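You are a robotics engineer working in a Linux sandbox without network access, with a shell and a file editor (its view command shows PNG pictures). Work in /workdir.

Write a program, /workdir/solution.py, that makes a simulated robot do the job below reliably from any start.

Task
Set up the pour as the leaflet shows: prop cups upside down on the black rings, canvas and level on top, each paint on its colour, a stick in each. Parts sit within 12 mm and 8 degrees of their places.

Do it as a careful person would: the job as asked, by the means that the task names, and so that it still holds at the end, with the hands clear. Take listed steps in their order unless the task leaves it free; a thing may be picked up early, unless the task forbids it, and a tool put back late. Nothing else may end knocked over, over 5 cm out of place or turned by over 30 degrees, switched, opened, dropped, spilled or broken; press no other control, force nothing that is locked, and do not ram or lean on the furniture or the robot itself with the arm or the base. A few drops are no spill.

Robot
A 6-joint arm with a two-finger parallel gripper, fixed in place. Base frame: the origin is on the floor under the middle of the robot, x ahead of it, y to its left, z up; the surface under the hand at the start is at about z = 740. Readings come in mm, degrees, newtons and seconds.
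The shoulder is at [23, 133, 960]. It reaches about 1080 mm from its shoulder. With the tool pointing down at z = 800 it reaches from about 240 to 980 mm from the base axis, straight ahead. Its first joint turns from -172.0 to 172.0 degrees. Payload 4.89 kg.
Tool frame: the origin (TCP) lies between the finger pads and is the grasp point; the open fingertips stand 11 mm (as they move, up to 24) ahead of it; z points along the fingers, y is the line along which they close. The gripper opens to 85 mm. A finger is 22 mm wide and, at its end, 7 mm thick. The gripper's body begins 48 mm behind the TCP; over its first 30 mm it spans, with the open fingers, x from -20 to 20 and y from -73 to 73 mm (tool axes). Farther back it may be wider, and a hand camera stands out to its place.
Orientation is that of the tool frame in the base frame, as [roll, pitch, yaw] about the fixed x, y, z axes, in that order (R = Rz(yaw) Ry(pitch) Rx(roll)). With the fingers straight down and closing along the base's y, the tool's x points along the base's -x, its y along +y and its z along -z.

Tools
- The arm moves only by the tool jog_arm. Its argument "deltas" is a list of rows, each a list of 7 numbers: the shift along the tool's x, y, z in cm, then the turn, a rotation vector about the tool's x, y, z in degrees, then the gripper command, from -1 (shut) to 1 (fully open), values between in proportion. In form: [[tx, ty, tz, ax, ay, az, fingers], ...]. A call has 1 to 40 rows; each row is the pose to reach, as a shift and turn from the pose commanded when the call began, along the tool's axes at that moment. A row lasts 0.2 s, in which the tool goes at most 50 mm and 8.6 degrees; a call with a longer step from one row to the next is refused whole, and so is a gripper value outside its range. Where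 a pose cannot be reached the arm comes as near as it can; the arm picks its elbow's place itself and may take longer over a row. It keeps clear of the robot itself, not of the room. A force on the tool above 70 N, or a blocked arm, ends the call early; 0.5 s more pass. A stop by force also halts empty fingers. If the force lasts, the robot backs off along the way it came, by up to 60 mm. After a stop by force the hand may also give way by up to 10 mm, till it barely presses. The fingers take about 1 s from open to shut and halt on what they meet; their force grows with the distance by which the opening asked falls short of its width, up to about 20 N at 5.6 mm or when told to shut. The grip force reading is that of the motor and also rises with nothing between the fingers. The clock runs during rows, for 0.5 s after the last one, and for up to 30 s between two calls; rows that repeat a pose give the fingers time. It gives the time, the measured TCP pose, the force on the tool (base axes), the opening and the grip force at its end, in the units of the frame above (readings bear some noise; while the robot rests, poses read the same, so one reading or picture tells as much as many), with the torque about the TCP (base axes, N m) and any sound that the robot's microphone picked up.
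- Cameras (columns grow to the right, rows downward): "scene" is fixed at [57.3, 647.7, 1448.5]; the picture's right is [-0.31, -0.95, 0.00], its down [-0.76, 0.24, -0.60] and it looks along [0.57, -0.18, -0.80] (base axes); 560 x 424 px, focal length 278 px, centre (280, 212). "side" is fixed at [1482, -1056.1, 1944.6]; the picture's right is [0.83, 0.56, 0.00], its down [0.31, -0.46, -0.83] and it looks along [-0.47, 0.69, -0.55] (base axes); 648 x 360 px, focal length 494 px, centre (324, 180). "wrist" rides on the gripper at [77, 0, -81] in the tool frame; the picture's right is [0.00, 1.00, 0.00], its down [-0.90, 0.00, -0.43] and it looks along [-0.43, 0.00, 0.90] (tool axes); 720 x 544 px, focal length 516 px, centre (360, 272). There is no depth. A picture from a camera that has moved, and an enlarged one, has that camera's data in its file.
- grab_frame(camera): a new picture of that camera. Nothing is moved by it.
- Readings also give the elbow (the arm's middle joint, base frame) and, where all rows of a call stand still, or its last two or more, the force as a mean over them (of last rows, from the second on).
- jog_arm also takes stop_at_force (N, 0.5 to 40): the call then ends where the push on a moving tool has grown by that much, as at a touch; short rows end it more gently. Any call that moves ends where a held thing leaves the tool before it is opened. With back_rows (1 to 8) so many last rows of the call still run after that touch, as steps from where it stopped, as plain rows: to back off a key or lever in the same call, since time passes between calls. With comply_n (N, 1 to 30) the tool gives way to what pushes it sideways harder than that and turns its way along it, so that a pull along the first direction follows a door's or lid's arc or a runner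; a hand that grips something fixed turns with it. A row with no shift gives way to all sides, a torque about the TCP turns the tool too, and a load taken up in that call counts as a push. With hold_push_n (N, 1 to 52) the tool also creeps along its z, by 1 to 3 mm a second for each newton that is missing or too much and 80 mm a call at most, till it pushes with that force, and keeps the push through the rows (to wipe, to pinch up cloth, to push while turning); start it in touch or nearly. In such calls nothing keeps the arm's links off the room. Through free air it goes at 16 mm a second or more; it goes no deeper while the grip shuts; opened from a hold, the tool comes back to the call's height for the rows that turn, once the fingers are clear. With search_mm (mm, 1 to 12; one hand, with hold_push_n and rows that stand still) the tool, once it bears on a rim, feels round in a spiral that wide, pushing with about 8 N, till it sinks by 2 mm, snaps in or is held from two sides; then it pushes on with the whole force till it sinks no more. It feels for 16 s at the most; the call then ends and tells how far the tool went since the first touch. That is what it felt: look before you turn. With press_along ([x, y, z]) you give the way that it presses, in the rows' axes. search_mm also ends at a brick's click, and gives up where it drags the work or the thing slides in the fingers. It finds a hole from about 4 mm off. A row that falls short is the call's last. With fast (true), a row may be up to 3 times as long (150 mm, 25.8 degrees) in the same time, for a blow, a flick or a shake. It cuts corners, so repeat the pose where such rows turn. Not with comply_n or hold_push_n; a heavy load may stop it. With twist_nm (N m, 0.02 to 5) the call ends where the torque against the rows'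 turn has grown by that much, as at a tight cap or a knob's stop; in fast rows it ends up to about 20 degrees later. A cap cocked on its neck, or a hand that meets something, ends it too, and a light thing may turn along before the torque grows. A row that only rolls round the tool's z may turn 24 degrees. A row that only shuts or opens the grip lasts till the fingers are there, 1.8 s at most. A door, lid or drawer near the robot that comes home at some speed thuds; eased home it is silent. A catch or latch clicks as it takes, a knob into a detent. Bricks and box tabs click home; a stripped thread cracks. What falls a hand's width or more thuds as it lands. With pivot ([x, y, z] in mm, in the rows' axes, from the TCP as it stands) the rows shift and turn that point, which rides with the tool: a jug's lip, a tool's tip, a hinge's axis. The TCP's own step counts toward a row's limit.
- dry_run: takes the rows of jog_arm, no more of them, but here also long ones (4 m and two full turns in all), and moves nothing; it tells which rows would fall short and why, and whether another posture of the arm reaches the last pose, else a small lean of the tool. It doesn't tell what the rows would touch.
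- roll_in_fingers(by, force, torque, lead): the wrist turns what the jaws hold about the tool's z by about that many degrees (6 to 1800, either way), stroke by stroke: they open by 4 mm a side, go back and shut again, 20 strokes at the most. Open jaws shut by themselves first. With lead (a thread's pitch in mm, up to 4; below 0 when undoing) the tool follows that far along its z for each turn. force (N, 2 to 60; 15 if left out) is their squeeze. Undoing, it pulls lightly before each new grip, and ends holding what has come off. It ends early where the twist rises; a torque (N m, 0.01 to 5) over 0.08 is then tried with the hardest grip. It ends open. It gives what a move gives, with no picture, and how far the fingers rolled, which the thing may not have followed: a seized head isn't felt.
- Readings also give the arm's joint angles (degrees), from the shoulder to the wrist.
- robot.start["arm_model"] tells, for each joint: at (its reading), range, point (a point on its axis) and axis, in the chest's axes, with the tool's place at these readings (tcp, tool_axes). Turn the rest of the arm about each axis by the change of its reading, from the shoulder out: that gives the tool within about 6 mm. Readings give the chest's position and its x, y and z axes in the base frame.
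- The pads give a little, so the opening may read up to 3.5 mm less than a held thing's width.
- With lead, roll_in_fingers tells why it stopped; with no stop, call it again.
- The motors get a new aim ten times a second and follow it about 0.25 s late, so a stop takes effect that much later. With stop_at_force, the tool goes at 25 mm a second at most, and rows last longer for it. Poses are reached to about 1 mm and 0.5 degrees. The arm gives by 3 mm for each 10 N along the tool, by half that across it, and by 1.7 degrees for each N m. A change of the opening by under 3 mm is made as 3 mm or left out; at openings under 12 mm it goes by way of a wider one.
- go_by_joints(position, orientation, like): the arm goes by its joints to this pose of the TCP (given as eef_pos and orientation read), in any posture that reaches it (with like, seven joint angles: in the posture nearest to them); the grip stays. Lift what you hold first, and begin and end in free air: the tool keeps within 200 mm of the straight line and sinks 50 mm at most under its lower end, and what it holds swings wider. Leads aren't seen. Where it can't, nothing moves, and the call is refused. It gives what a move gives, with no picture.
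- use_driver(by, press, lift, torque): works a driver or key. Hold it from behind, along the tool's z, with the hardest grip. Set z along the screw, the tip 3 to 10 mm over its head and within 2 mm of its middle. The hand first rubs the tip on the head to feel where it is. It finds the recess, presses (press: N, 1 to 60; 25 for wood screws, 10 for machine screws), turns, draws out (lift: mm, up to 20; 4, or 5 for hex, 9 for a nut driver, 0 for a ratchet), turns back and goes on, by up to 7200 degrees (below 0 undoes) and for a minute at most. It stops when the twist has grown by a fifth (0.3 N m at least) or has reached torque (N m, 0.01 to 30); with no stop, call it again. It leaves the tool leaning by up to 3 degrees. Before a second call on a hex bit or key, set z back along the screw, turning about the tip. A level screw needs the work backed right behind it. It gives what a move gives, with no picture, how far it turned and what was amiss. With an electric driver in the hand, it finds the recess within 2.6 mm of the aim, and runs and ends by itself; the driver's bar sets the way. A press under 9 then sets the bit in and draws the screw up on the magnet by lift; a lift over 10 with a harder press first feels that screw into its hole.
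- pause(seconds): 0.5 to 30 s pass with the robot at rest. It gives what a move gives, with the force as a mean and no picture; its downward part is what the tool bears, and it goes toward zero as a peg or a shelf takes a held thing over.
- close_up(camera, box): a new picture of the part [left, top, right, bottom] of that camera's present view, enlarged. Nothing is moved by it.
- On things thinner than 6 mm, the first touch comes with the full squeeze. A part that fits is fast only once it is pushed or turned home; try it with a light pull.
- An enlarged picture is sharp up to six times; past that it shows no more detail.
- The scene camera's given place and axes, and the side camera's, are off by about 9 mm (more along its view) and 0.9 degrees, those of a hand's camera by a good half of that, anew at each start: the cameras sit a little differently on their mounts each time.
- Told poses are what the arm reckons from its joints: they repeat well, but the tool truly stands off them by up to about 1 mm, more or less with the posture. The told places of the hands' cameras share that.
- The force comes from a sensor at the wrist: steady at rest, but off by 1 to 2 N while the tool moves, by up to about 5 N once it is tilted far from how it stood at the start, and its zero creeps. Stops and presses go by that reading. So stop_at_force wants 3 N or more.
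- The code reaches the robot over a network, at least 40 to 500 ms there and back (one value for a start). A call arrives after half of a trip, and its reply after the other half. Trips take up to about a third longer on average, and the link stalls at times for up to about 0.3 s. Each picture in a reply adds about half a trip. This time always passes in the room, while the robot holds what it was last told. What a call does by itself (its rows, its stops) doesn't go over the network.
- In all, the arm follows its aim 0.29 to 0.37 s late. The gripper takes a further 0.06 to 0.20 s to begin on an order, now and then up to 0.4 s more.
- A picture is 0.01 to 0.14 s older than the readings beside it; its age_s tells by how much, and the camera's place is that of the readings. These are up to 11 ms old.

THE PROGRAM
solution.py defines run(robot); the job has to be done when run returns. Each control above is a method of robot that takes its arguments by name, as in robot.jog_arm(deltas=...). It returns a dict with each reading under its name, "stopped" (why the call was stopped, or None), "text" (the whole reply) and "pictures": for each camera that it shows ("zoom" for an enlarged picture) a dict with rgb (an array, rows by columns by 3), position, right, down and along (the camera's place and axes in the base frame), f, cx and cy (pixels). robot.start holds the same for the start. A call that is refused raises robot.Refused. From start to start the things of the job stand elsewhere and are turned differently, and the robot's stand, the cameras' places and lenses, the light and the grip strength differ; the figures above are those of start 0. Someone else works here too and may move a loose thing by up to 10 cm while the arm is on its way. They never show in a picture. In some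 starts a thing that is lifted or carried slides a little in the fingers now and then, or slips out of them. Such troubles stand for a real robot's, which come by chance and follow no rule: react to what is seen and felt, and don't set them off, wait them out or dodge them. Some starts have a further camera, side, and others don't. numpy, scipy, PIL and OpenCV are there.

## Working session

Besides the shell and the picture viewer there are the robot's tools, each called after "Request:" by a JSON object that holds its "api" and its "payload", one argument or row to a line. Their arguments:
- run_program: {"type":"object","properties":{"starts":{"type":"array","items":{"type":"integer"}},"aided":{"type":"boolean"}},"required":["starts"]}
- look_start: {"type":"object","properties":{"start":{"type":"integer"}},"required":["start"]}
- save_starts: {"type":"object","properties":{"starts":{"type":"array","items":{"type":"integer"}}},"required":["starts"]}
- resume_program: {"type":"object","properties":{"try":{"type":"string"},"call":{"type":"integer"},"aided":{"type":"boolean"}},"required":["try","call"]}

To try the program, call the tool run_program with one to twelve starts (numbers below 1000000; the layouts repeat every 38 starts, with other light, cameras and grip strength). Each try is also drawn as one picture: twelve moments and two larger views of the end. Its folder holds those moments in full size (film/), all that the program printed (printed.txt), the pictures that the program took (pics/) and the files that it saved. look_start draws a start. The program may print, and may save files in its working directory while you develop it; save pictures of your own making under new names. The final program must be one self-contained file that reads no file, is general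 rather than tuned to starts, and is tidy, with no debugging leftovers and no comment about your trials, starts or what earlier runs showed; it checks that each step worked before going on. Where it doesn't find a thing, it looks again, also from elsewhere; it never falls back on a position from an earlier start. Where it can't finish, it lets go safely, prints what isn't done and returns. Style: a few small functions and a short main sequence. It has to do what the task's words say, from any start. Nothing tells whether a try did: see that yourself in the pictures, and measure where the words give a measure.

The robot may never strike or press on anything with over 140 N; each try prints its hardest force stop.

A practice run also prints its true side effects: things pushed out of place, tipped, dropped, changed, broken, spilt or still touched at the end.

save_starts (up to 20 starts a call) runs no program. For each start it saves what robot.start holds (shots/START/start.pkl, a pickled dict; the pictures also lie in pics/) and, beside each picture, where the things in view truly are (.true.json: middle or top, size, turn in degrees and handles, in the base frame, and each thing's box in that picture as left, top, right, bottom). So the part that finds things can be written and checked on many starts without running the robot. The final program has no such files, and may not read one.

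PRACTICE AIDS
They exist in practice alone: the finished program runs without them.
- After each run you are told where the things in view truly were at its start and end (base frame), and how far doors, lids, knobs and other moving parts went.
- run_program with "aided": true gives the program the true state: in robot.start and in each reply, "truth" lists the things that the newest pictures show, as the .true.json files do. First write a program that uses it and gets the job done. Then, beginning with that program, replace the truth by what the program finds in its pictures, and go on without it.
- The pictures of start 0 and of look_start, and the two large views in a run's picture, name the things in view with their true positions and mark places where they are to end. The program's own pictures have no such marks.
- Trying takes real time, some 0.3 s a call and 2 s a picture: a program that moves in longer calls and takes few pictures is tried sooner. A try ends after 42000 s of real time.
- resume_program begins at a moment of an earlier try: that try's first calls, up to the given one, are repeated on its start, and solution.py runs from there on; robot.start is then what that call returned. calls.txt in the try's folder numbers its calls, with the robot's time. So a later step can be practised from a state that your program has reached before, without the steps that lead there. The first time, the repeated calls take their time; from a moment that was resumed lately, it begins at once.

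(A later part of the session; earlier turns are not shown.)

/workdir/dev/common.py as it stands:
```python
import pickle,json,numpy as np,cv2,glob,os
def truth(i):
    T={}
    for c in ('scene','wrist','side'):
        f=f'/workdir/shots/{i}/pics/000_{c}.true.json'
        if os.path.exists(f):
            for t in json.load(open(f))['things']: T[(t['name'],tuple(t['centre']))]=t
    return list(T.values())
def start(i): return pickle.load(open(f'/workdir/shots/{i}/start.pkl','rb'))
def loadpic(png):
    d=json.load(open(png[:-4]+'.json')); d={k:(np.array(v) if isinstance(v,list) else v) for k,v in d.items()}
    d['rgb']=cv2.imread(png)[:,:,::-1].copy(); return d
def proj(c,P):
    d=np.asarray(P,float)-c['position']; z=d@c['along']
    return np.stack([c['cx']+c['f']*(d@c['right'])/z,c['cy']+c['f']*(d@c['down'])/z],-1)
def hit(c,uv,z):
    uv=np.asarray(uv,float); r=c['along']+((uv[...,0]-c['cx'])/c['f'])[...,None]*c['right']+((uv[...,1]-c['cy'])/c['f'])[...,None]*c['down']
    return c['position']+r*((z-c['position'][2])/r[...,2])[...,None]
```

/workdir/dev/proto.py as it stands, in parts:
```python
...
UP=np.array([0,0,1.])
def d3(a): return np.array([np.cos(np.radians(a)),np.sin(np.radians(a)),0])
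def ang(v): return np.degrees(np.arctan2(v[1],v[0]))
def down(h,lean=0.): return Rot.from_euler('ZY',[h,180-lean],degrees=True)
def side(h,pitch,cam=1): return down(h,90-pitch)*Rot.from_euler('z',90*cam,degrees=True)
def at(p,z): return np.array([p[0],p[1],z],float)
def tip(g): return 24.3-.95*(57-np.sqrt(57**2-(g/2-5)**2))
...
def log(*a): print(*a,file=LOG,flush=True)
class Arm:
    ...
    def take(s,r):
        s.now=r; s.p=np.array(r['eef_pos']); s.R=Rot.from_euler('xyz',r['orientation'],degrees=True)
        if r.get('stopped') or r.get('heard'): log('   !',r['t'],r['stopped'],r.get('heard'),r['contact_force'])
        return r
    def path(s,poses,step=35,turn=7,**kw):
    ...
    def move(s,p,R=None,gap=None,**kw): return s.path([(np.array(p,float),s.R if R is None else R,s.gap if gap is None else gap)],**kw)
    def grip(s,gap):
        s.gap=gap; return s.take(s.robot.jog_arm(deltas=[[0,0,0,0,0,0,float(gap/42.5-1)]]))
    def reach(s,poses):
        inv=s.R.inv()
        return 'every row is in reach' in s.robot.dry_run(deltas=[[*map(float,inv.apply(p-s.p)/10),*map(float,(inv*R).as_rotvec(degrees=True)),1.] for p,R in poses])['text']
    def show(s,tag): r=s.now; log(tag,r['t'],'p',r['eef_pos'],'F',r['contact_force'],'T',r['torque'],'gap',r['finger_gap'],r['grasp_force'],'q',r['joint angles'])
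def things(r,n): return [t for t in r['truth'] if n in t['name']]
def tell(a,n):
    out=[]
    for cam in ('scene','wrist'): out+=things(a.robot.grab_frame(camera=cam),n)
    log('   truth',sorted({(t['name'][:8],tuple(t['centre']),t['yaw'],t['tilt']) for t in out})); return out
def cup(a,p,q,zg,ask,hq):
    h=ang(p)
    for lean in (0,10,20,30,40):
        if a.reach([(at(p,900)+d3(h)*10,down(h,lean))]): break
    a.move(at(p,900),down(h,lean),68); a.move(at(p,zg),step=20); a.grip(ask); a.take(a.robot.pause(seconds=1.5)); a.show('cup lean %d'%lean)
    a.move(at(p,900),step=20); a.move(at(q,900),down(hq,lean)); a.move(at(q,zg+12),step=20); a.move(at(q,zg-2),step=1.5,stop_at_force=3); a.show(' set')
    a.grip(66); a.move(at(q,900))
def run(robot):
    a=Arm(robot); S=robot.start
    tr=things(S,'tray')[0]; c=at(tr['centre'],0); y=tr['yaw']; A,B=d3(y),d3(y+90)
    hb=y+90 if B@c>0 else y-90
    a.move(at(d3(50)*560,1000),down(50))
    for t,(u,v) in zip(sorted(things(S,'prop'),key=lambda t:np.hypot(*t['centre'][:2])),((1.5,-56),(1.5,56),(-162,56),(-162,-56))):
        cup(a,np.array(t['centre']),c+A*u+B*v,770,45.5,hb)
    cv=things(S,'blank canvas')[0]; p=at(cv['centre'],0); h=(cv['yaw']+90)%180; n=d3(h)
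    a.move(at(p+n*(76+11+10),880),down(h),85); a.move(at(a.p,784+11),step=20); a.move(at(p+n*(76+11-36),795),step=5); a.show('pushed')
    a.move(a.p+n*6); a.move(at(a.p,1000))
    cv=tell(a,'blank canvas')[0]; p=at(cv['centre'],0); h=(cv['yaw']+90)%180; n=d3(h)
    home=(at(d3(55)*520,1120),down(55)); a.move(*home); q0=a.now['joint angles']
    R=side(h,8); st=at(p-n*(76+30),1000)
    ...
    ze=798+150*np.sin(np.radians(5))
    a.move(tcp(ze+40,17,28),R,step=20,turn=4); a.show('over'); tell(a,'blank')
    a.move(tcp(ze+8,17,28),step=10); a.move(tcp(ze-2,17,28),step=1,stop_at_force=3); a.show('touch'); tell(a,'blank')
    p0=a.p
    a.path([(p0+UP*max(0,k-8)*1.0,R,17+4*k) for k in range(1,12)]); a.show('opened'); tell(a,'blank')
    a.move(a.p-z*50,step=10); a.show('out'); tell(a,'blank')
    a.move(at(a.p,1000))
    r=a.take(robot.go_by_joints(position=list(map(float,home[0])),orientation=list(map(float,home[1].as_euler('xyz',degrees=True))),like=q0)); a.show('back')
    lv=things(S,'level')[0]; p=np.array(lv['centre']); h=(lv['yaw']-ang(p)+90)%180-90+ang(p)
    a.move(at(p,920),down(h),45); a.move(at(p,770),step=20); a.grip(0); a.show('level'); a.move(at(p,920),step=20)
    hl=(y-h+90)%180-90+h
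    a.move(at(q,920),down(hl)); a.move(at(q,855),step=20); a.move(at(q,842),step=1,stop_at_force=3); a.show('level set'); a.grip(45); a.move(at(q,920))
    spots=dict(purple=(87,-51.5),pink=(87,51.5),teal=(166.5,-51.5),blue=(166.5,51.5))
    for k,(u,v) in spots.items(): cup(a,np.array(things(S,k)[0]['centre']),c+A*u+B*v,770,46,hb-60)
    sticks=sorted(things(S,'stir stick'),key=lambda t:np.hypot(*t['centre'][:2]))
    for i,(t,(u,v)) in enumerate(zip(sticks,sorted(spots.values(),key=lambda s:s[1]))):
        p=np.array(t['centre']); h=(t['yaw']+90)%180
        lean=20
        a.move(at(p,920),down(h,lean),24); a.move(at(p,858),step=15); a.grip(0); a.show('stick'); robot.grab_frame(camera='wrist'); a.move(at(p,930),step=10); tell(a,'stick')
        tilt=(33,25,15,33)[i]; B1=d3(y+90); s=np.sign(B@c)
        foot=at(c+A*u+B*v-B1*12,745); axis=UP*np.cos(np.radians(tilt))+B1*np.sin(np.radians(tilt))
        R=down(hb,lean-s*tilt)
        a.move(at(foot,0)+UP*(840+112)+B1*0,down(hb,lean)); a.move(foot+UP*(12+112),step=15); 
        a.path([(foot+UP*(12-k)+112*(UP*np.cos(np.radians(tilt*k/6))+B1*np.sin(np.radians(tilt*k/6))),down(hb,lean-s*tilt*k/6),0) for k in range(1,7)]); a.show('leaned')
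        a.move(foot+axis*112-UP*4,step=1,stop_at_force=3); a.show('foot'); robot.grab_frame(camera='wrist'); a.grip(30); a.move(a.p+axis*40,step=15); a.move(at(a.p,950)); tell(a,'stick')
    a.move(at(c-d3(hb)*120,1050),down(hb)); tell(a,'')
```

View /workdir/runs/016_start3/film.png

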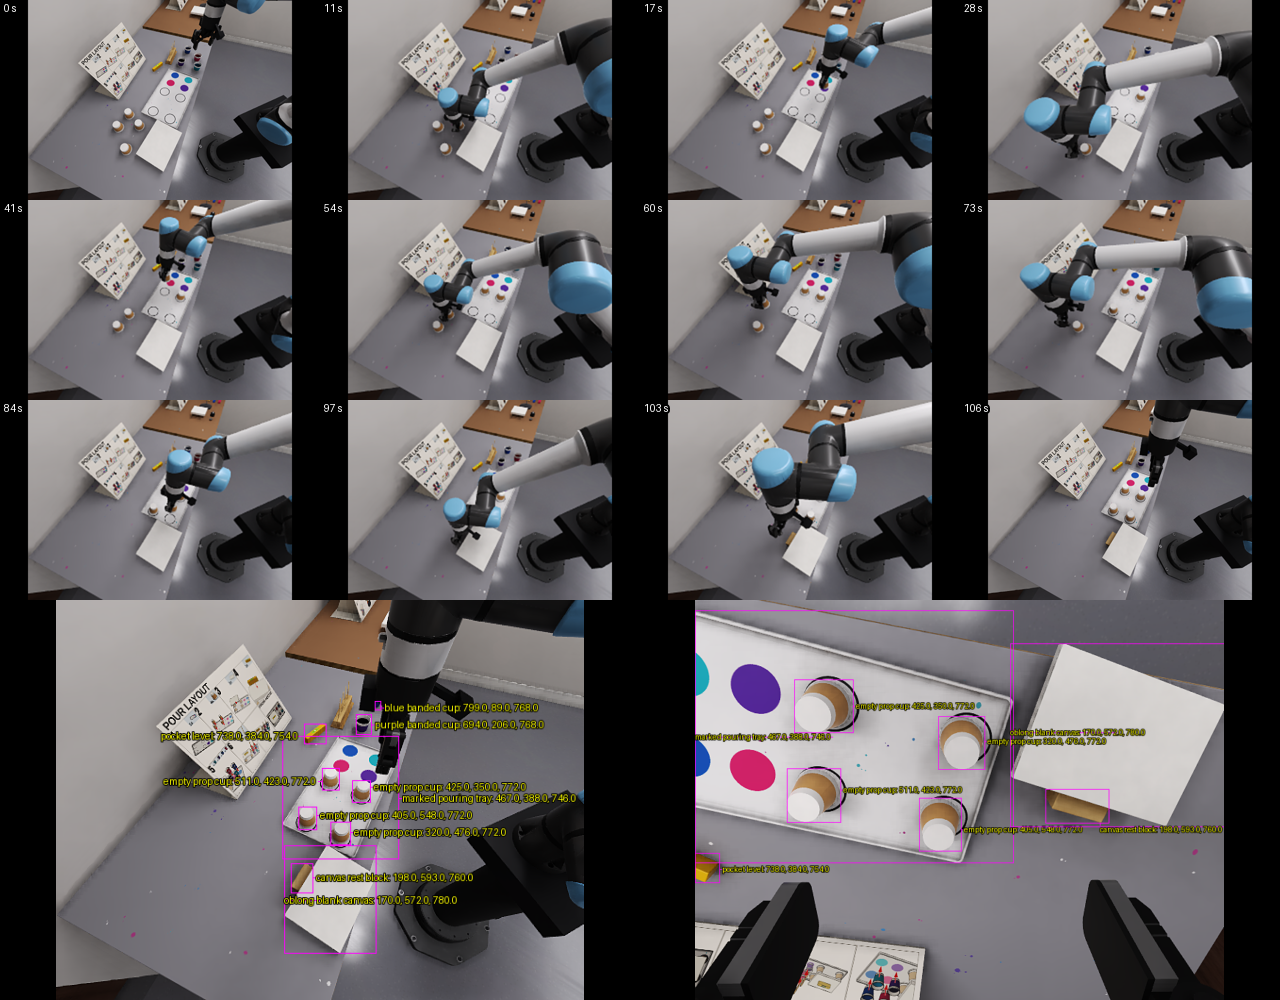

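```bash
cd /workdir && cat > dev/kin2.py <<'EOF'
import sys; sys.path.insert(0,'/workdir/dev')
from common import *; from base import *
np.set_printoptions(precision=0,suppress=True,linewidth=200)
K=Kin(start(0)); print(K.range.tolist())
def dn(h,lean=0.): return Rot.from_euler('ZY',[h,180-lean],degrees=True)
def sd(h,pitch,cam=1): return dn(h,90-pitch)*Rot.from_euler('z',90*cam,degrees=True)
print(sd(0,0).as_matrix())
for i in range(38):
    K=Kin(start(i))
    T=truth(i); g=lambda n:[t for t in T if n in t['name']]
    tr=g('tray')[0]; cv=g('blank')[0]; yaw=tr['yaw']; y2=(yaw+90)%180-90
    out=[]
    for c,y in ((np.array(cv['centre'])-22*d3(cv['yaw']),cv['yaw']),(np.array(tr['centre'])-80*d3(yaw),y2)):
        p=c-76*d3(y+90)-30*d3(y); p[2]=815
        R=sd(y+90,7,1).as_matrix()
        q=K.ik(p,R,[40,10,130,50,-90,-90]); out.append(q)
        if q is not None: out.append('r%d'%np.hypot(*K.fk(q)[2][4][:2]))
    print(i,*out)
EOF
python dev/kin2.py
```

```text
[[-170.0, 170.0], [-95.0, 112.0], [2.0, 164.0], [-66.0, 273.0], [-170.0, 170.0], [-175.0, 175.0]]
[[ 0. -0.  1.]
 [ 1.  0.  0.]
 [-0.  1.  0.]]
0 [  80.   34.  126.   62. -123.  -85.] r387 [ 45.  30. 139.  72. -98. -89.] r343
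1 [  88.   50.   87.   36. -141.  -81.] r600 [  60.   38.  115.   56. -111.  -87.] r476
2 [  93.   43.  105.   42. -154.  -76.] r500 [ 41.  29. 143.  75. -86. -91.] r321
3 [  91.   40.  110.   49. -144.  -80.] r472 [ 43.  29. 143.  75. -93. -90.] r321
4 [  79.   35.  125.   61. -125.  -85.] r399 [ 35.  30. 139.  72. -82. -91.] r349
5 [  88.   36.  121.   58. -130.  -84.] r414 [ 50.  30. 140.  73. -95. -89.] r328
6 [  70.   30.  138.   71. -107.  -88.] r322 [ 22.  28. 147.  78. -63. -94.] r308
7 [  75.   37.  118.   58. -110.  -87.] r443 [ 43.  36. 120.  59. -90. -90.] r464
8 [ 102.   53.   85.   12. -168.  -55.] r594 [  60.   29.  143.   75. -109.  -88.] r300
9 [  77.   32.  131.   66. -117.  -86.] r360 [ 37.  30. 137.  71. -91. -90.] r359
10 [  83.   38.  115.   55. -122.  -86.] r454 [  53.   34.  127.   63. -102.  -89.] r413
11 [  80.   41.  108.   51. -118.  -86.] r495 [ 49.  34. 125.  62. -92. -90.] r426
12 [  77.   35.  123.   60. -124.  -85.] r407 [ 32.  30. 140.  72. -74. -92.] r345
13 [  97.   37.  118.   56. -131.  -84.] r419 [  9.  32. 133.  65. -43. -97.] r402
14 [  90.   40.  110.   50. -136.  -83.] r476 [ 25.  28. 145.  77. -77. -92.] r317
15 [  95.   47.   96.   36. -155.  -74.] r545 [ 17.  29. 144.  75. -75. -92.] r335
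16 [ 107.   60.   69.    8. -166.  -60.] r659 [ 54.  28. 147.  79. -92. -90.] r279
17 [  94.   50.   88.   37. -139.  -82.] r588 [  60.   35.  124.   61. -109.  -88.] r423
18 [  85.   43.  103.   47. -130.  -84.] r520 [ 46.  36. 122.  60. -95. -89.] r448
19 [  91.   38.  116.   55. -129.  -84.] r438 [  55.   31.  135.   69. -102.  -89.] r359
20 [  97.   63.   61.    2. -167.  -59.] r698 [  59.   34.  126.   63. -109.  -88.] r411
21 [  78.   32.  131.   65. -117.  -86.] r360 [ 31.  30. 140.  72. -75. -92.] r348
22 [  94.   48.   92.   38. -145.  -80.] r566 [ 47.  32. 133.  68. -90. -90.] r374
23 [  85.   39.  113.   51. -139.  -82.] r462 [ 38.  31. 135.  69. -84. -91.] r373
24 [  91.   42.  106.   47. -139.  -82.] r496 [ 46.  32. 130.  66. -90. -90.] r394
25 [ 101.   42.  106.   43. -152.  -77.] r489 [ 48.  29. 143.  75. -86. -90.] r316
26 [  98.   42.  105.   44. -149.  -78.] r492 [ 29.  28. 154.  85. -73. -92.] r258
27 [  83.   40.  111.   50. -140.  -82.] r474 [ 26.  31. 136.  69. -66. -93.] r374
28 [  79.   35.  122.   59. -128.  -84.] r412 [  2.  33. 130.  63. -45. -97.] r426
29 [  83.   34.  126.   62. -116.  -87.] r389 [ 39.  29. 144.  76. -75. -92.] r313
30 [  92.   37.  119.   55. -140.  -82.] r420 [ 19.  28. 152.  83. -65. -93.] r278
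31 [  88.   41.  108.   50. -128.  -84.] r488 [  61.   40.  110.   52. -116.  -87.] r504
32 [ 100.   48.   94.   37. -151.  -77.] r554 [  58.   30.  137.   71. -103.  -88.] r339
33 [  85.   44.  101.   46. -129.  -84.] r530 [ 47.  40. 112.  54. -91. -90.] r509
34 [  90.   55.   78.   25. -156.  -74.] r640 [ 52.  35. 124.  62. -98. -89.] r430
35 [  78.   36.  120.   58. -127.  -85.] r427 [ 20.  29. 141.  72. -65. -93.] r350
36 [  87.   39.  112.   54. -119.  -86.] r466 [ 44.  31. 134.  68. -84. -91.] r376
37 [  87.   35.  124.   60. -125.  -85.] r392 [ 41.  31. 136.  70. -85. -91.] r363
```

```bash
cd /workdir && cat > dev/kin3.py <<'EOF'
import sys; sys.path.insert(0,'/workdir/dev')
from common import *; from base import *
np.set_printoptions(precision=0,suppress=True,linewidth=200)
K=Kin(start(0))
def dn(h,lean=0.): return Rot.from_euler('ZY',[h,180-lean],degrees=True)
def sd(h,pitch,cam=1): return dn(h,90-pitch)*Rot.from_euler('z',90*cam,degrees=True)
def hop(a,b):
    P=np.array([K.fk(a+(b-a)*t)[0] for t in np.linspace(0,1,21)]); d=(P[-1]-P[0]); d/=np.linalg.norm(d)
    e=P-P[0]; dev=np.linalg.norm(e-np.outer(e@d,d),axis=1).max()
    print(a,b,'ends',P[0],P[-1],'dev %.0f'%dev,'zmin',P[:,2].min().round(),'rmax',np.hypot(*P[:,:2].T).max().round())
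q0=K.ik(d3(55)*520+UP*1120,dn(55).as_matrix(),K.at)
q2=K.ik(d3(55)*560+UP*1080,sd(55,8).as_matrix(),[40,10,130,50,-90,-90])
hop(q0,q2); m=(q0+q2)/2; hop(q0,m); hop(m,q2)
p,R,P,A=K.fk(m); print(p,R.round(2),P)
for q5 in (-20,20):
    m[4]=q5; p,R,P,A=K.fk(m); print(m,p,Rot.from_matrix(R).as_euler('xyz',degrees=True)); hop(q0,m); hop(m,q2)
for i in range(38): print(start(i)['chest position'],np.array(start(i)['arm_model']['point'][0]),np.array(start(i)['arm_model']['axis'][0]),end=';') if i%8==0 else 0
EOF
python dev/kin3.py
```

```text
[ 45.  -3.  96.  93.  90. -10.] [ 37. -11. 126.  16. -72. -93.] ends [ 298.  426. 1120.] [ 321.  459. 1080.] dev 226 zmin 1080.0 rmax 587.0
[ 45.  -3.  96.  93.  90. -10.] [ 41.  -7. 111.  55.   9. -51.] ends [ 298.  426. 1120.] [  90.  521. 1187.] dev 65 zmin 1100.0 rmax 528.0
[ 41.  -7. 111.  55.   9. -51.] [ 37. -11. 126.  16. -72. -93.] ends [  90.  521. 1187.] [ 321.  459. 1080.] dev 69 zmin 1080.0 rmax 587.0
[  90.  521. 1187.] [[-1. -0. -1.]
 [-1.  0.  1.]
 [-0.  1. -0.]] [[  60.    0.  960.]
 [ -31.  104.  960.]
 [  15.  -30. 1382.]
 [ 302.  220. 1287.]
 [ 219.  316. 1287.]
 [ 194.  426. 1201.]]
[ 41.  -7. 111.  55. -20. -51.] [ 166.  571. 1265.] [  77.    0. -154.]
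[ 45.  -3.  96.  93.  90. -10.] [ 41.  -7. 111.  55. -20. -51.] ends [ 298.  426. 1120.] [ 166.  571. 1265.] dev 115 zmin 1108.0 rmax 595.0
[ 41.  -7. 111.  55. -20. -51.] [ 37. -11. 126.  16. -72. -93.] ends [ 166.  571. 1265.] [ 321.  459. 1080.] dev 36 zmin 1080.0 rmax 605.0
[ 41.  -7. 111.  55.  20. -51.] [  71.  489. 1157.] [ 103.    0. -123.]
[ 45.  -3.  96.  93.  90. -10.] [ 41.  -7. 111.  55.  20. -51.] ends [ 298.  426. 1120.] [  71.  489. 1157.] dev 50 zmin 1096.0 rmax 520.0
[ 41.  -7. 111.  55.  20. -51.] [ 37. -11. 126.  16. -72. -93.] ends [  71.  489. 1157.] [ 321.  459. 1080.] dev 86 zmin 1080.0 rmax 583.0
[-0.1, 0.0, 960.1] [60.  0.  0.] [0. 0. 1.];[0.0, -0.2, 960.1] [60.  0.  0.] [0. 0. 1.];[0.0, -0.1, 960.0] [60.  0.  0.] [0. 0. 1.];[-0.2, -0.0, 960.0] [60.  0.  0.] [0. 0. 1.];[-0.1, -0.1, 959.9] [60.  0.  0.] [0. 0. 1.];
```

```bash
cd /workdir && python - <<'EOF'
s=open('dev/proto.py').read()
i=s.index("def run(robot):"); j=s.index("    lv=things(S,'level')[0]")
new='''QD=np.array([45,-3,0,96,93,90,-10.]); QL=np.array([42,-8,0,124,17,-80,-90.])
def posture(a,q):
    m=a.robot.start['arm_model']; p,R=np.array(m['tcp']),Rot.from_matrix(np.array(m['tool_axes']).T)
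    for k in reversed(range(7)):
        T=Rot.from_rotvec(np.array(m['axis'][k])*(q[k]-m['at'][k]),degrees=True); p=T.apply(p-m['point'][k])+m['point'][k]; R=T*R
    p=p+a.robot.start['chest position']
    a.take(a.robot.go_by_joints(position=p.tolist(),orientation=R.as_euler('xyz',degrees=True).tolist(),like=q.tolist())); a.show('posture')
def run(robot):
    a=Arm(robot); S=robot.start
    tr=things(S,'tray')[0]; c=at(tr['centre'],0); y=tr['yaw']; A,B=d3(y),d3(y+90)
    hb=y+90 if B@c>0 else y-90
    a.move(at(d3(50)*560,1000),down(50))
    cv=things(S,'blank canvas')[0]; p=at(cv['centre'],0); h=(cv['yaw']+90)%180; e=d3(h-90)
    a.move(at(p+e*(101.5+11+10),880),down(h+90),85); a.move(at(a.p,795),step=20); a.move(at(p+e*(101.5+11-22),795),step=4); a.show('pushed')
    a.move(a.p+e*6); a.move(at(a.p,950)); cv=tell(a,'blank canvas')[0]
    for t,(u,v) in zip(sorted(things(S,'prop'),key=lambda t:np.hypot(*t['centre'][:2])),((1.5,-56),(1.5,56),(-162,56),(-162,-56))):
        cup(a,np.array(t['centre']),c+A*u+B*v,770,45.5,hb)
    p=at(cv['centre'],0); h=(cv['yaw']+90)%180; n=d3(h)
    a.move(at(d3(55)*520,1120),down(55)); posture(a,QD*.6+QL*.4); posture(a,QL)
    off=32; skew=np.clip(ang(p)-h-40,0,25); depth=24
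    def tcp(edge,h,tilt,ze,g,depth):
        R=side(h,tilt)*Rot.from_euler('y',skew,degrees=True)
        return at(edge+d3(h+90)*off,ze)+R.apply([0,g/2,depth-tip(g)]),R,g
    edge=p-n*76
    P,R,_=tcp(edge,h,8,777,85,-20)
    a.move(at(P,950),R,85); a.move(P,step=20); a.show('front'); robot.grab_frame(camera='wrist')
    a.path([tcp(edge,h,8,777,85,depth)],step=8,stop_at_force=6); a.show('in'); tell(a,'blank')
    ze=780+146*np.sin(np.radians(8))
    a.path([tcp(edge,h,8,777+(ze-777)*min(1,k/10),85-5*k,depth) for k in range(1,13)]); a.show('closing'); tell(a,'blank')
    a.path([tcp(edge,h,8,ze,20,depth),tcp(edge,h,8,ze,17,depth)[:2]+(0,)]); a.grip(0); a.show('closed'); tell(a,'blank')
    a.move(a.p+UP*45,step=10); a.take(robot.pause(seconds=1)); a.show('lifted'); tell(a,'canvas')
    q=c-A*80.2; n=d3(hb); edge=q-n*76
    ze=800+150*np.sin(np.radians(5))
    a.move(*tcp(edge,hb,5,ze+35,17,depth)[:2],step=20,turn=4); a.show('over'); tell(a,'blank')
    a.move(tcp(edge,hb,5,ze+8,17,depth)[0],step=10); a.move(tcp(edge,hb,5,ze-1,17,depth)[0],step=1,stop_at_force=3); a.show('touch'); tell(a,'blank')
    p0=a.p; R=a.R
    a.path([(p0+UP*max(0,k-8)*1.0,R,17+4*k) for k in range(1,12)]); a.show('opened'); tell(a,'blank')
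    a.move(a.p-R.apply([0,0,50]),step=10); a.show('out'); tell(a,'blank')
    a.move(at(a.p,1000))
    posture(a,QL); posture(a,QD*.6+QL*.4); posture(a,QD)
'''
s=s[:i]+new+s[j:]
s=s.replace("a.move(at(q,zg+12),step=20); a.move(at(q,zg-2),","a.move(at(q,zg+12),step=20); a.move(at(q,zg),").replace("a.move(at(q,842),","a.move(at(q,843),").replace("B1*12,745)","B1*12,747)")
open('dev/proto.py','w').write(s); open('solution.py','w').write(s)
EOF
```

```text
(no output)
```

Request:
{"api": "run_program", "payload": {
  "starts": [3],
  "aided": true
}}

```text
start 3: the program ran to its end; ended at 370 s after 213 calls; force stops 0; side effects: none; picture: runs/017_start3/film.png
truly, at the start (base frame, mm): marked pouring tray middle [467.0, 388.0, 746.0], turned -50.0 degrees; empty prop cup middle [345.0, 661.0, 768.0], turned -64.0 degrees; empty prop cup middle [249.0, 764.0, 768.0], turned -64.0 degrees; empty prop cup middle [435.0, 695.0, 768.0], turned -36.0 degrees; empty prop cup middle [383.0, 774.0, 768.0], turned -31.0 degrees; oblong blank canvas middle [199.0, 593.0, 788.0], turned -53.0 degrees; pocket level middle [738.0, 384.0, 754.0], turned 114.0 degrees; pink banded cup middle [690.0, 64.0, 768.0], turned 175.0 degrees; short stir stick middle [763.0, 273.0, 803.0], turned -43.0 degrees; blue banded cup middle [799.0, 89.0, 768.0], turned 119.0 degrees; short stir stick middle [792.0, 246.0, 803.0], turned -43.0 degrees; purple banded cup middle [694.0, 206.0, 768.0], turned -97.0 degrees; short stir stick middle [819.0, 221.0, 803.0], turned 137.0 degrees; teal banded cup middle [602.0, 120.0, 768.0], turned -120.0 degrees; short stir stick middle [848.0, 194.0, 803.0], turned 137.0 degrees; stick holder middle [806.0, 234.0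, 758.0], turned -43.0 degrees
truly, at the end (base frame, mm): marked pouring tray middle [467.0, 388.0, 746.0], turned -50.0 degrees; empty prop cup middle [424.0, 351.0, 772.0], turned -88.0 degrees; empty prop cup middle [510.0, 422.0, 772.0], turned -95.0 degrees; empty prop cup middle [406.0, 548.0, 772.0], turned -55.0 degrees; empty prop cup middle [319.0, 475.0, 772.0], turned -55.0 degrees; oblong blank canvas middle [419.0, 451.0, 809.0], turned -50.0 degrees; pocket level middle [416.0, 449.0, 831.0], turned 130.0 degrees; pink banded cup middle [561.0, 355.0, 772.0], turned 149.0 degrees; short stir stick middle [497.0, 300.0, 795.0], turned 39.0 degrees; blue banded cup middle [614.0, 294.0, 772.0], turned 94.0 degrees; short stir stick middle [548.0, 240.0, 795.0], turned 41.0 degrees; purple banded cup middle [483.0, 289.0, 772.0], turned -135.0 degrees; short stir stick middle [576.0, 365.0, 794.0], turned 37.0 degrees; teal banded cup middle [534.0, 228.0, 772.0], turned -149.0 degrees; short stir stick middle [627.0, 306.0, 795.0], turned 40.0 degrees; canvas rest block middle [198.0, 594.0, 760.0], turned -53.0 degrees
```

```bash
cd /workdir && sed -e 's/; the commanded pose now lies.*got//' -e 's/ q \[.*//' runs/017_start3/log.txt | grep -v -e '^cup' -e '^ set' -e 'stopped in row [89]' | sed -e "s/('short st', ([0-9., ]*803.0), [-0-9.]*, 0),* *//g" | cut -c1-170 | head -70
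```

```text
pushed 10.6 p [253.3, 521.3, 794.6] F [0.3, -0.4, -0.6] T [0.05, 0.05, 0.02] gap 85.2 0.0
   truth [('oblong b', (186.0, 611.0, 788.0), -53.0, 0)]
posture 108.8 p [75.4, 511.5, 1167.2] F [-1.0, 1.5, 3.4] T [-0.28, -0.51, 0.14] gap 66.0 0.0
posture 111.8 p [323.0, 473.8, 1073.0] F [-2.6, -0.5, -0.5] T [0.1, -0.18, -0.14] gap 66.0 0.1
front 117.1 p [86.9, 577.0, 823.4] F [-3.5, -1.6, -0.7] T [0.12, -0.22, -0.01] gap 85.2 0.0
in 120.0 p [120.6, 602.3, 817.7] F [-3.3, -1.7, -1.5] T [0.18, -0.31, 0.0] gap 85.2 0.1
   truth [('oblong b', (186.0, 611.0, 788.0), -53.0, 0)]
closing 124.0 p [108.6, 591.6, 812.2] F [-3.7, -1.1, -1.6] T [0.14, -0.24, -0.08] gap 25.2 0.4
   truth [('oblong b', (190.0, 612.0, 797.0), -53.0, 8)]
closed 127.0 p [106.2, 591.0, 809.4] F [-3.7, -0.9, -1.0] T [0.15, -0.34, -0.02] gap 16.8 31.5
   truth [('oblong b', (189.0, 612.0, 798.0), -53.0, 8)]
lifted 131.1 p [106.3, 591.4, 853.9] F [-3.2, -1.0, -2.8] T [0.17, -0.28, -0.06] gap 16.8 31.8
   truth [('canvas r', (198.0, 594.0, 760.0), -53.0, 0), ('oblong b', (190.0, 612.0, 842.0), -53.0, 8)]
over 135.6 p [337.1, 425.6, 857.8] F [-4.0, -1.4, -2.0] T [0.1, -0.14, -0.09] gap 16.8 31.4
   truth [('oblong b', (420.0, 451.0, 850.0), -50.0, 5)]
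touch 140.7 p [337.7, 426.2, 821.1] F [-3.4, -1.1, 0.0] T [0.23, -0.25, -0.08] gap 16.8 32.1
   truth [('oblong b', (420.0, 452.0, 814.0), -50.0, 5)]
opened 144.7 p [337.7, 426.3, 823.4] F [-3.7, -1.5, -1.3] T [0.17, -0.27, -0.08] gap 61.2 0.2
   truth [('oblong b', (419.0, 451.0, 809.0), -50.0, 0)]
out 147.2 p [299.2, 394.1, 827.6] F [-3.3, -1.2, -1.2] T [0.15, -0.25, -0.07] gap 61.2 0.0
   truth [('oblong b', (419.0, 451.0, 809.0), -50.0, 0)]
posture 151.2 p [323.1, 474.4, 1072.8] F [-2.7, -1.4, -0.4] T [0.11, -0.19, -0.06] gap 61.2 0.0
posture 154.2 p [75.7, 511.2, 1167.0] F [-0.5, 1.9, 3.7] T [-0.31, -0.53, 0.2] gap 61.2 0.0
posture 156.5 p [297.1, 426.4, 1121.9] F [-0.3, 0.0, -1.0] T [-0.01, -0.03, 0.0] gap 61.2 0.0
level 164.5 p [739.0, 384.7, 770.0] F [0.2, 0.1, 0.2] T [0.0, 0.01, 0.02] gap 18.0 31.5
   ! 175.1 stopped in row 12: the force on the tool changed by as much as was asked None [0.6, 0.1, 0.6]
level set 175.1 p [415.6, 449.4, 847.3] F [0.6, 0.1, 0.6] T [-0.01, 0.09, 0.03] gap 18.0 32.0
   ! 242.4 stopped in row 7: the force on the tool changed by as much as was asked None [0.3, -0.2, 0.3]
stick 274.3 p [762.9, 272.7, 858.4] F [-0.2, -0.7, 0.2] T [0.1, -0.05, 0.06] gap 10.0 32.1
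   truth [('short st', (763.0, 273.0, 874.0), -35.0, 90), ('short st', (763.0, 273.0, 874.0), -32.0, 90), ('short st', (793.0, 245.0, 803.0), -43.0, 90), ('short st', (82
leaned 284.9 p [521.5, 319.1, 847.3] F [-1.2, -0.1, 0.0] T [-0.01, -0.18, 0.02] gap 10.0 32.6
foot 287.2 p [521.4, 319.7, 842.1] F [-0.7, -0.1, 1.7] T [-0.09, -0.1, 0.04] gap 10.0 31.6
   truth [('short st', (497.0, 300.0, 795.0), 39.0, 54), ('short st', (849.0, 193.0, 803.0), 137.0, 90), ('stick ho', (806.0, 233.0, 758.0), -43.0, 0)]
stick 299.1 p [791.7, 246.7, 858.3] F [0.2, -0.3, 0.2] T [0.04, 0.0, 0.06] gap 10.0 32.4
   truth [('short st', (497.0, 300.0, 795.0), 39.0, 54), ('short st', (792.0, 246.0, 874.0), 145.0, 90), ('short st', (792.0, 246.0, 874.0), 146.0, 90), ('short st', (822
leaned 309.7 p [561.5, 250.1, 854.8] F [-0.6, -0.5, -0.4] T [0.06, -0.09, -0.01] gap 10.0 31.5
foot 312.2 p [561.2, 250.1, 849.6] F [0.0, 0.1, 1.1] T [-0.06, 0.02, 0.02] gap 10.0 31.5
   truth [('short st', (497.0, 300.0, 795.0), 39.0, 54), ('short st', (548.0, 240.0, 795.0), 41.0, 54), ('short st', (822.0, 218.0, 803.0), -43.0, 90), ('short st', (849.
stick 323.5 p [818.6, 221.1, 858.6] F [0.4, 0.1, 0.1] T [-0.03, 0.01, 0.06] gap 10.0 32.0
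   truth [('short st', (497.0, 300.0, 795.0), 39.0, 54), ('short st', (548.0, 240.0, 795.0), 41.0, 54), ('short st', (819.0, 221.0, 874.0), 126.0, 90), ('short st', (847.
leaned 334.2 p [575.2, 365.9, 861.3] F [0.0, -0.2, 0.0] T [0.02, -0.02, 0.01] gap 10.0 31.8
foot 336.6 p [575.8, 365.9, 856.5] F [-0.3, 0.1, 0.7] T [-0.04, -0.1, 0.0] gap 10.0 32.1
   truth [('short st', (497.0, 300.0, 795.0), 39.0, 54), ('short st', (548.0, 240.0, 795.0), 41.0, 54), ('short st', (576.0, 365.0, 794.0), 37.0, 54), ('short st', (847.0
stick 348.1 p [847.7, 194.1, 857.7] F [0.3, -0.4, -0.2] T [0.03, -0.01, 0.04] gap 10.0 32.4
   truth [('short st', (497.0, 300.0, 795.0), 39.0, 54), ('short st', (548.0, 240.0, 795.0), 41.0, 54), ('short st', (576.0, 365.0, 794.0), 37.0, 54), ('short st', (848.0
leaned 358.5 p [650.8, 325.2, 847.3] F [-0.7, 0.7, -0.1] T [-0.11, -0.12, 0.01] gap 10.0 32.3
foot 360.9 p [650.5, 325.0, 842.2] F [-0.4, 0.4, 1.0] T [-0.1, -0.03, 0.01] gap 10.0 31.7
   truth [('short st', (497.0, 300.0, 795.0), 39.0, 54), ('short st', (548.0, 240.0, 795.0), 41.0, 54), ('short st', (576.0, 365.0, 794.0), 37.0, 54), ('short st', (627.0
   truth [('blue ban', (614.0, 294.0, 772.0), 94.0, 0), ('canvas r', (198.0, 594.0, 760.0), -53.0, 0), ('empty pr', (319.0, 475.0, 772.0), -55.0, 180), ('empty pr', (406.
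```

View /workdir/runs/017_start3/film.png

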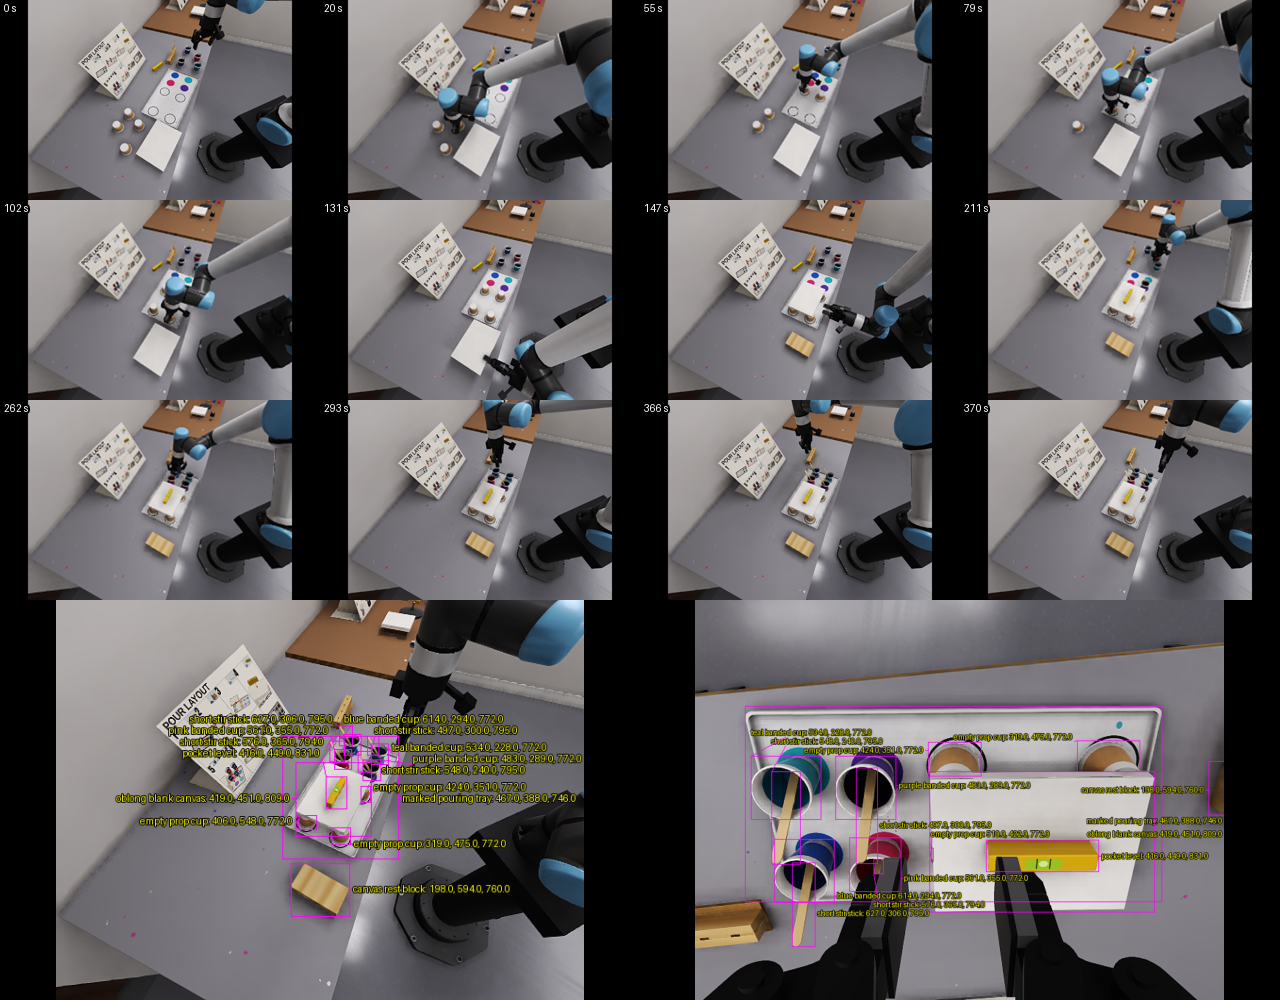

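```bash
cd /workdir && df -h . | tail -1 && python - <<'EOF'
s=open('dev/proto.py').read()
i=s.index("def things(r,n)"); j=s.index("QD=np.array"); k=s.index("def run(robot):")
mid='''def things(r,n): return [t for t in r['truth'] if n in t['name']]
SHOTS=[]; KNOWN={}
def snap(a,label,target=None):
    r=a.robot.grab_frame(camera='wrist'); SHOTS.append(dict(label=label,target=target,truth=r['truth'],p=a.p,R=a.R.as_matrix(),gap=a.gap)); pickle.dump(SHOTS,open('shots.pkl','wb')); return r
def look(a,p,H,h,label):
    for lean in (0,10,20,30):
        R=down(h,lean); P=np.array(p,float)-R.apply([-.43,0,.9])*H/.9-R.apply([77,0,-81])
        if a.reach([(P+d3(ang(p))*10,R)]): break
    a.path([(at(a.p,max(a.p[2],P[2])),a.R,85),(at(P,max(a.p[2],P[2])),R,85),(P,R,85)]); return snap(a,label,p)
def near(r,n,p):
    t=things(r,n)
    return min((np.array(x['centre']) for x in t),key=lambda x:np.linalg.norm((x-p)[:2])) if t else p
def cup(a,name,p,q,zg,ask,hq):
    for k in range(3):
        h=ang(p)
        for lean in (0,8,16,24,32):
            if a.reach([(at(p,900)+d3(h)*5,down(h,lean))]): break
        a.move(at(p,900),down(h,lean),68); a.move(at(p,826),step=20); p2=near(snap(a,'cup',p),name,p)
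        if np.linalg.norm((p2-p)[:2])<4: break
        log('MOVED',p,p2); p=p2; a.move(at(a.p,900))
    a.move(at(p,zg+lean*.08),step=10,stop_at_force=5); a.grip(ask); a.take(a.robot.pause(seconds=2.5)); a.show('cup %s lean %d'%(name,lean))
    a.move(at(p,900),step=20); snap(a,'held',p); a.move(at(q,900),down(hq,lean)); a.move(at(q,zg+12),step=20); a.show(' over'); a.move(at(q,zg),step=1.5,stop_at_force=3); a.show(' set')
    a.grip(66); a.move(at(q,835)); snap(a,'placed',q); a.move(at(q,900))
'''
run='''def run(robot):
    a=Arm(robot); S=robot.start
    tr=things(S,'tray')[0]; c=at(tr['centre'],0); y=tr['yaw']; A,B=d3(y),d3(y+90)
    hb=y+90 if B@c>0 else y-90; hb=(hb+180)%360-180
    a.move(at(a.p,1150)); T={}
    for t in S['truth']: T[t['name'],tuple(t['centre'])]=t
    for h in (0,25,50,75):
        a.move(at(d3(h)*520,1150),down(h))
        for t in snap(a,'survey')['truth']: T[t['name'],tuple(t['centre'])]=t
    S=dict(truth=list(T.values()))
    for dh in (80,-80): look(a,at(c,744),390,hb+dh,'calib')
    look(a,at(c,744),300,hb,'calib')
    cv=things(S,'blank canvas')[0]; p=at(cv['centre'],0); h=(cv['yaw']+90)%180; e=d3(h-90)
    look(a,at(p,797),300,h,'canvas')
    a.move(at(p+e*(101.5+11+10),880),down(h+90),85); a.move(at(a.p,795),step=20); a.move(at(p+e*(101.5+11-22),795),step=4); a.show('pushed')
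    a.move(a.p+e*6); a.move(at(a.p,950))
    for t,(u,v) in zip(sorted(things(S,'prop'),key=lambda t:np.hypot(*t['centre'][:2])),((1.5,-56),(1.5,56),(-162,56),(-162,-56))):
        cup(a,'prop',np.array(t['centre']),c+A*u+B*v,770,45.5,hb)
    look(a,at(c-A*80,770),300,hb,'props')
    p=near(look(a,at(p-e*22,797),300,h,'canvas'),'blank',p-e*22); p=at(p,0); n=d3(h)
    a.move(at(d3(55)*520,1120),down(55)); posture(a,QD*.6+QL*.4); posture(a,QL)
    off=32; skew=np.clip(ang(p)-h-40,0,25); depth=24
    def tcp(edge,h,tilt,ze,g,depth):
        R=side(h,tilt)*Rot.from_euler('y',skew,degrees=True)
        return at(edge+d3(h+90)*off,ze)+R.apply([0,g/2,depth-tip(g)]),R,g
    edge=p-n*76
    P,R,_=tcp(edge,h,8,777,85,-20)
    a.move(at(P,950),R,85); a.move(P,step=20); a.show('front'); snap(a,'front',p)
    a.path([tcp(edge,h,8,777,85,depth)],step=8,stop_at_force=6); a.show('in')
    ze=780+146*np.sin(np.radians(8))
    a.path([tcp(edge,h,8,777+(ze-777)*min(1,k/10),85-5*k,depth) for k in range(1,13)]); a.show('closing')
    a.path([tcp(edge,h,8,ze,20,depth),tcp(edge,h,8,ze,17,depth)[:2]+(0,)]); a.grip(0); a.show('closed'); snap(a,'gripped',p)
    a.move(a.p+UP*45,step=10); a.take(robot.pause(seconds=1)); a.show('lifted')
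    q=c-A*80.2; n=d3(hb); edge=q-n*76
    ze=800+150*np.sin(np.radians(5))
    a.move(*tcp(edge,hb,5,ze+35,17,depth)[:2],step=20,turn=4); a.show('over'); snap(a,'over',q)
    a.move(tcp(edge,hb,5,ze+8,17,depth)[0],step=10); a.move(tcp(edge,hb,5,ze-1,17,depth)[0],step=1,stop_at_force=3); a.show('touch')
    p0=a.p; R=a.R
    a.path([(p0+UP*max(0,k-8)*1.0,R,17+4*k) for k in range(1,12)]); a.show('opened')
    a.move(a.p-R.apply([0,0,50]),step=10); a.show('out')
    a.move(at(a.p,1000))
    posture(a,QL); posture(a,QD*.6+QL*.4); posture(a,QD)
    look(a,at(q,817),300,hb,'canvas placed')
    lv=things(S,'level')[0]; p=np.array(lv['centre']); h=(lv['yaw']-ang(p)+90)%180-90+ang(p)
    for lean in (0,8,16,24,32):
        if a.reach([(at(p,900)+d3(ang(p))*5,down(h,lean))]): break
    a.move(at(p,920),down(h,lean),60); a.move(at(p,815),step=20); p=near(snap(a,'level',p),'level',p); a.move(at(p,815),gap=45); a.move(at(p,770),step=10,stop_at_force=5); a.grip(0); a.show('level %d'%lean); a.move(at(p,920),step=20); snap(a,'level held',p)
    hl=(y-h+90)%180-90+h
    a.move(at(q,920),down(hl,lean)); a.move(at(q,857),step=20); a.move(at(q,843),step=1,stop_at_force=3); a.show('level set'); a.grip(45); a.move(at(q,895),gap=70); snap(a,'level placed',q); a.move(at(q,920))
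    spots=dict(purple=(87,-51.5),pink=(87,51.5),teal=(166.5,-51.5),blue=(166.5,51.5)); s=np.sign(B@c)
    for k,(u,v) in spots.items(): cup(a,k,np.array(things(S,k)[0]['centre']),c+A*u+B*v,770,46.5,hb+60*s)
    sticks=sorted(things(S,'stir stick'),key=lambda t:np.hypot(*t['centre'][:2]))
    m=np.mean([t['centre'] for t in sticks],0); h=(sticks[0]['yaw']+90)%180
    for dh in (-35,35): look(a,at(m,820),260,h+dh,'holder')
    for i,(t,(u,v)) in enumerate(zip(sticks,sorted(spots.values(),key=lambda s:s[1]))):
        p=np.array(t['centre']); h=(t['yaw']+90)%180
        lean=15 if s>0 else 8
        a.move(at(p,920),down(h,lean),50); a.move(at(p,895)); snap(a,'stick',p); a.grip(24); a.move(at(p,858),step=10,stop_at_force=5); a.grip(0); a.show('stick'); a.move(at(p,930),step=10); snap(a,'stick held',p)
        tilt=20
        foot=at(c+A*u+B*v-B*11,747); axis=UP*np.cos(np.radians(tilt))+B*np.sin(np.radians(tilt))
        a.move(at(a.p,970)); a.move(at(foot,970),down(hb,lean)); a.move(foot+UP*(12+112),step=15)
        a.path([(foot+UP*(12-k*2)+112*(UP*np.cos(np.radians(tilt*k/4))+B*np.sin(np.radians(tilt*k/4))),down(hb,lean-s*tilt*k/4),0) for k in range(1,5)])
        a.move(foot+axis*112,step=1,stop_at_force=3); a.show('foot'); a.grip(30); a.move(a.p+axis*40,step=15,gap=60); snap(a,'stick placed',foot); a.move(at(a.p,950))
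    look(a,at(c,780),400,hb,'final'); look(a,at(c+A*127,790),250,hb,'final')
'''
s=s[:i]+mid+s[j:k]+run
open('dev/proto2.py','w').write(s); open('solution.py','w').write(s)
EOF
```

```text
/dev/vda        252G  2.0G   80G   3% /
```

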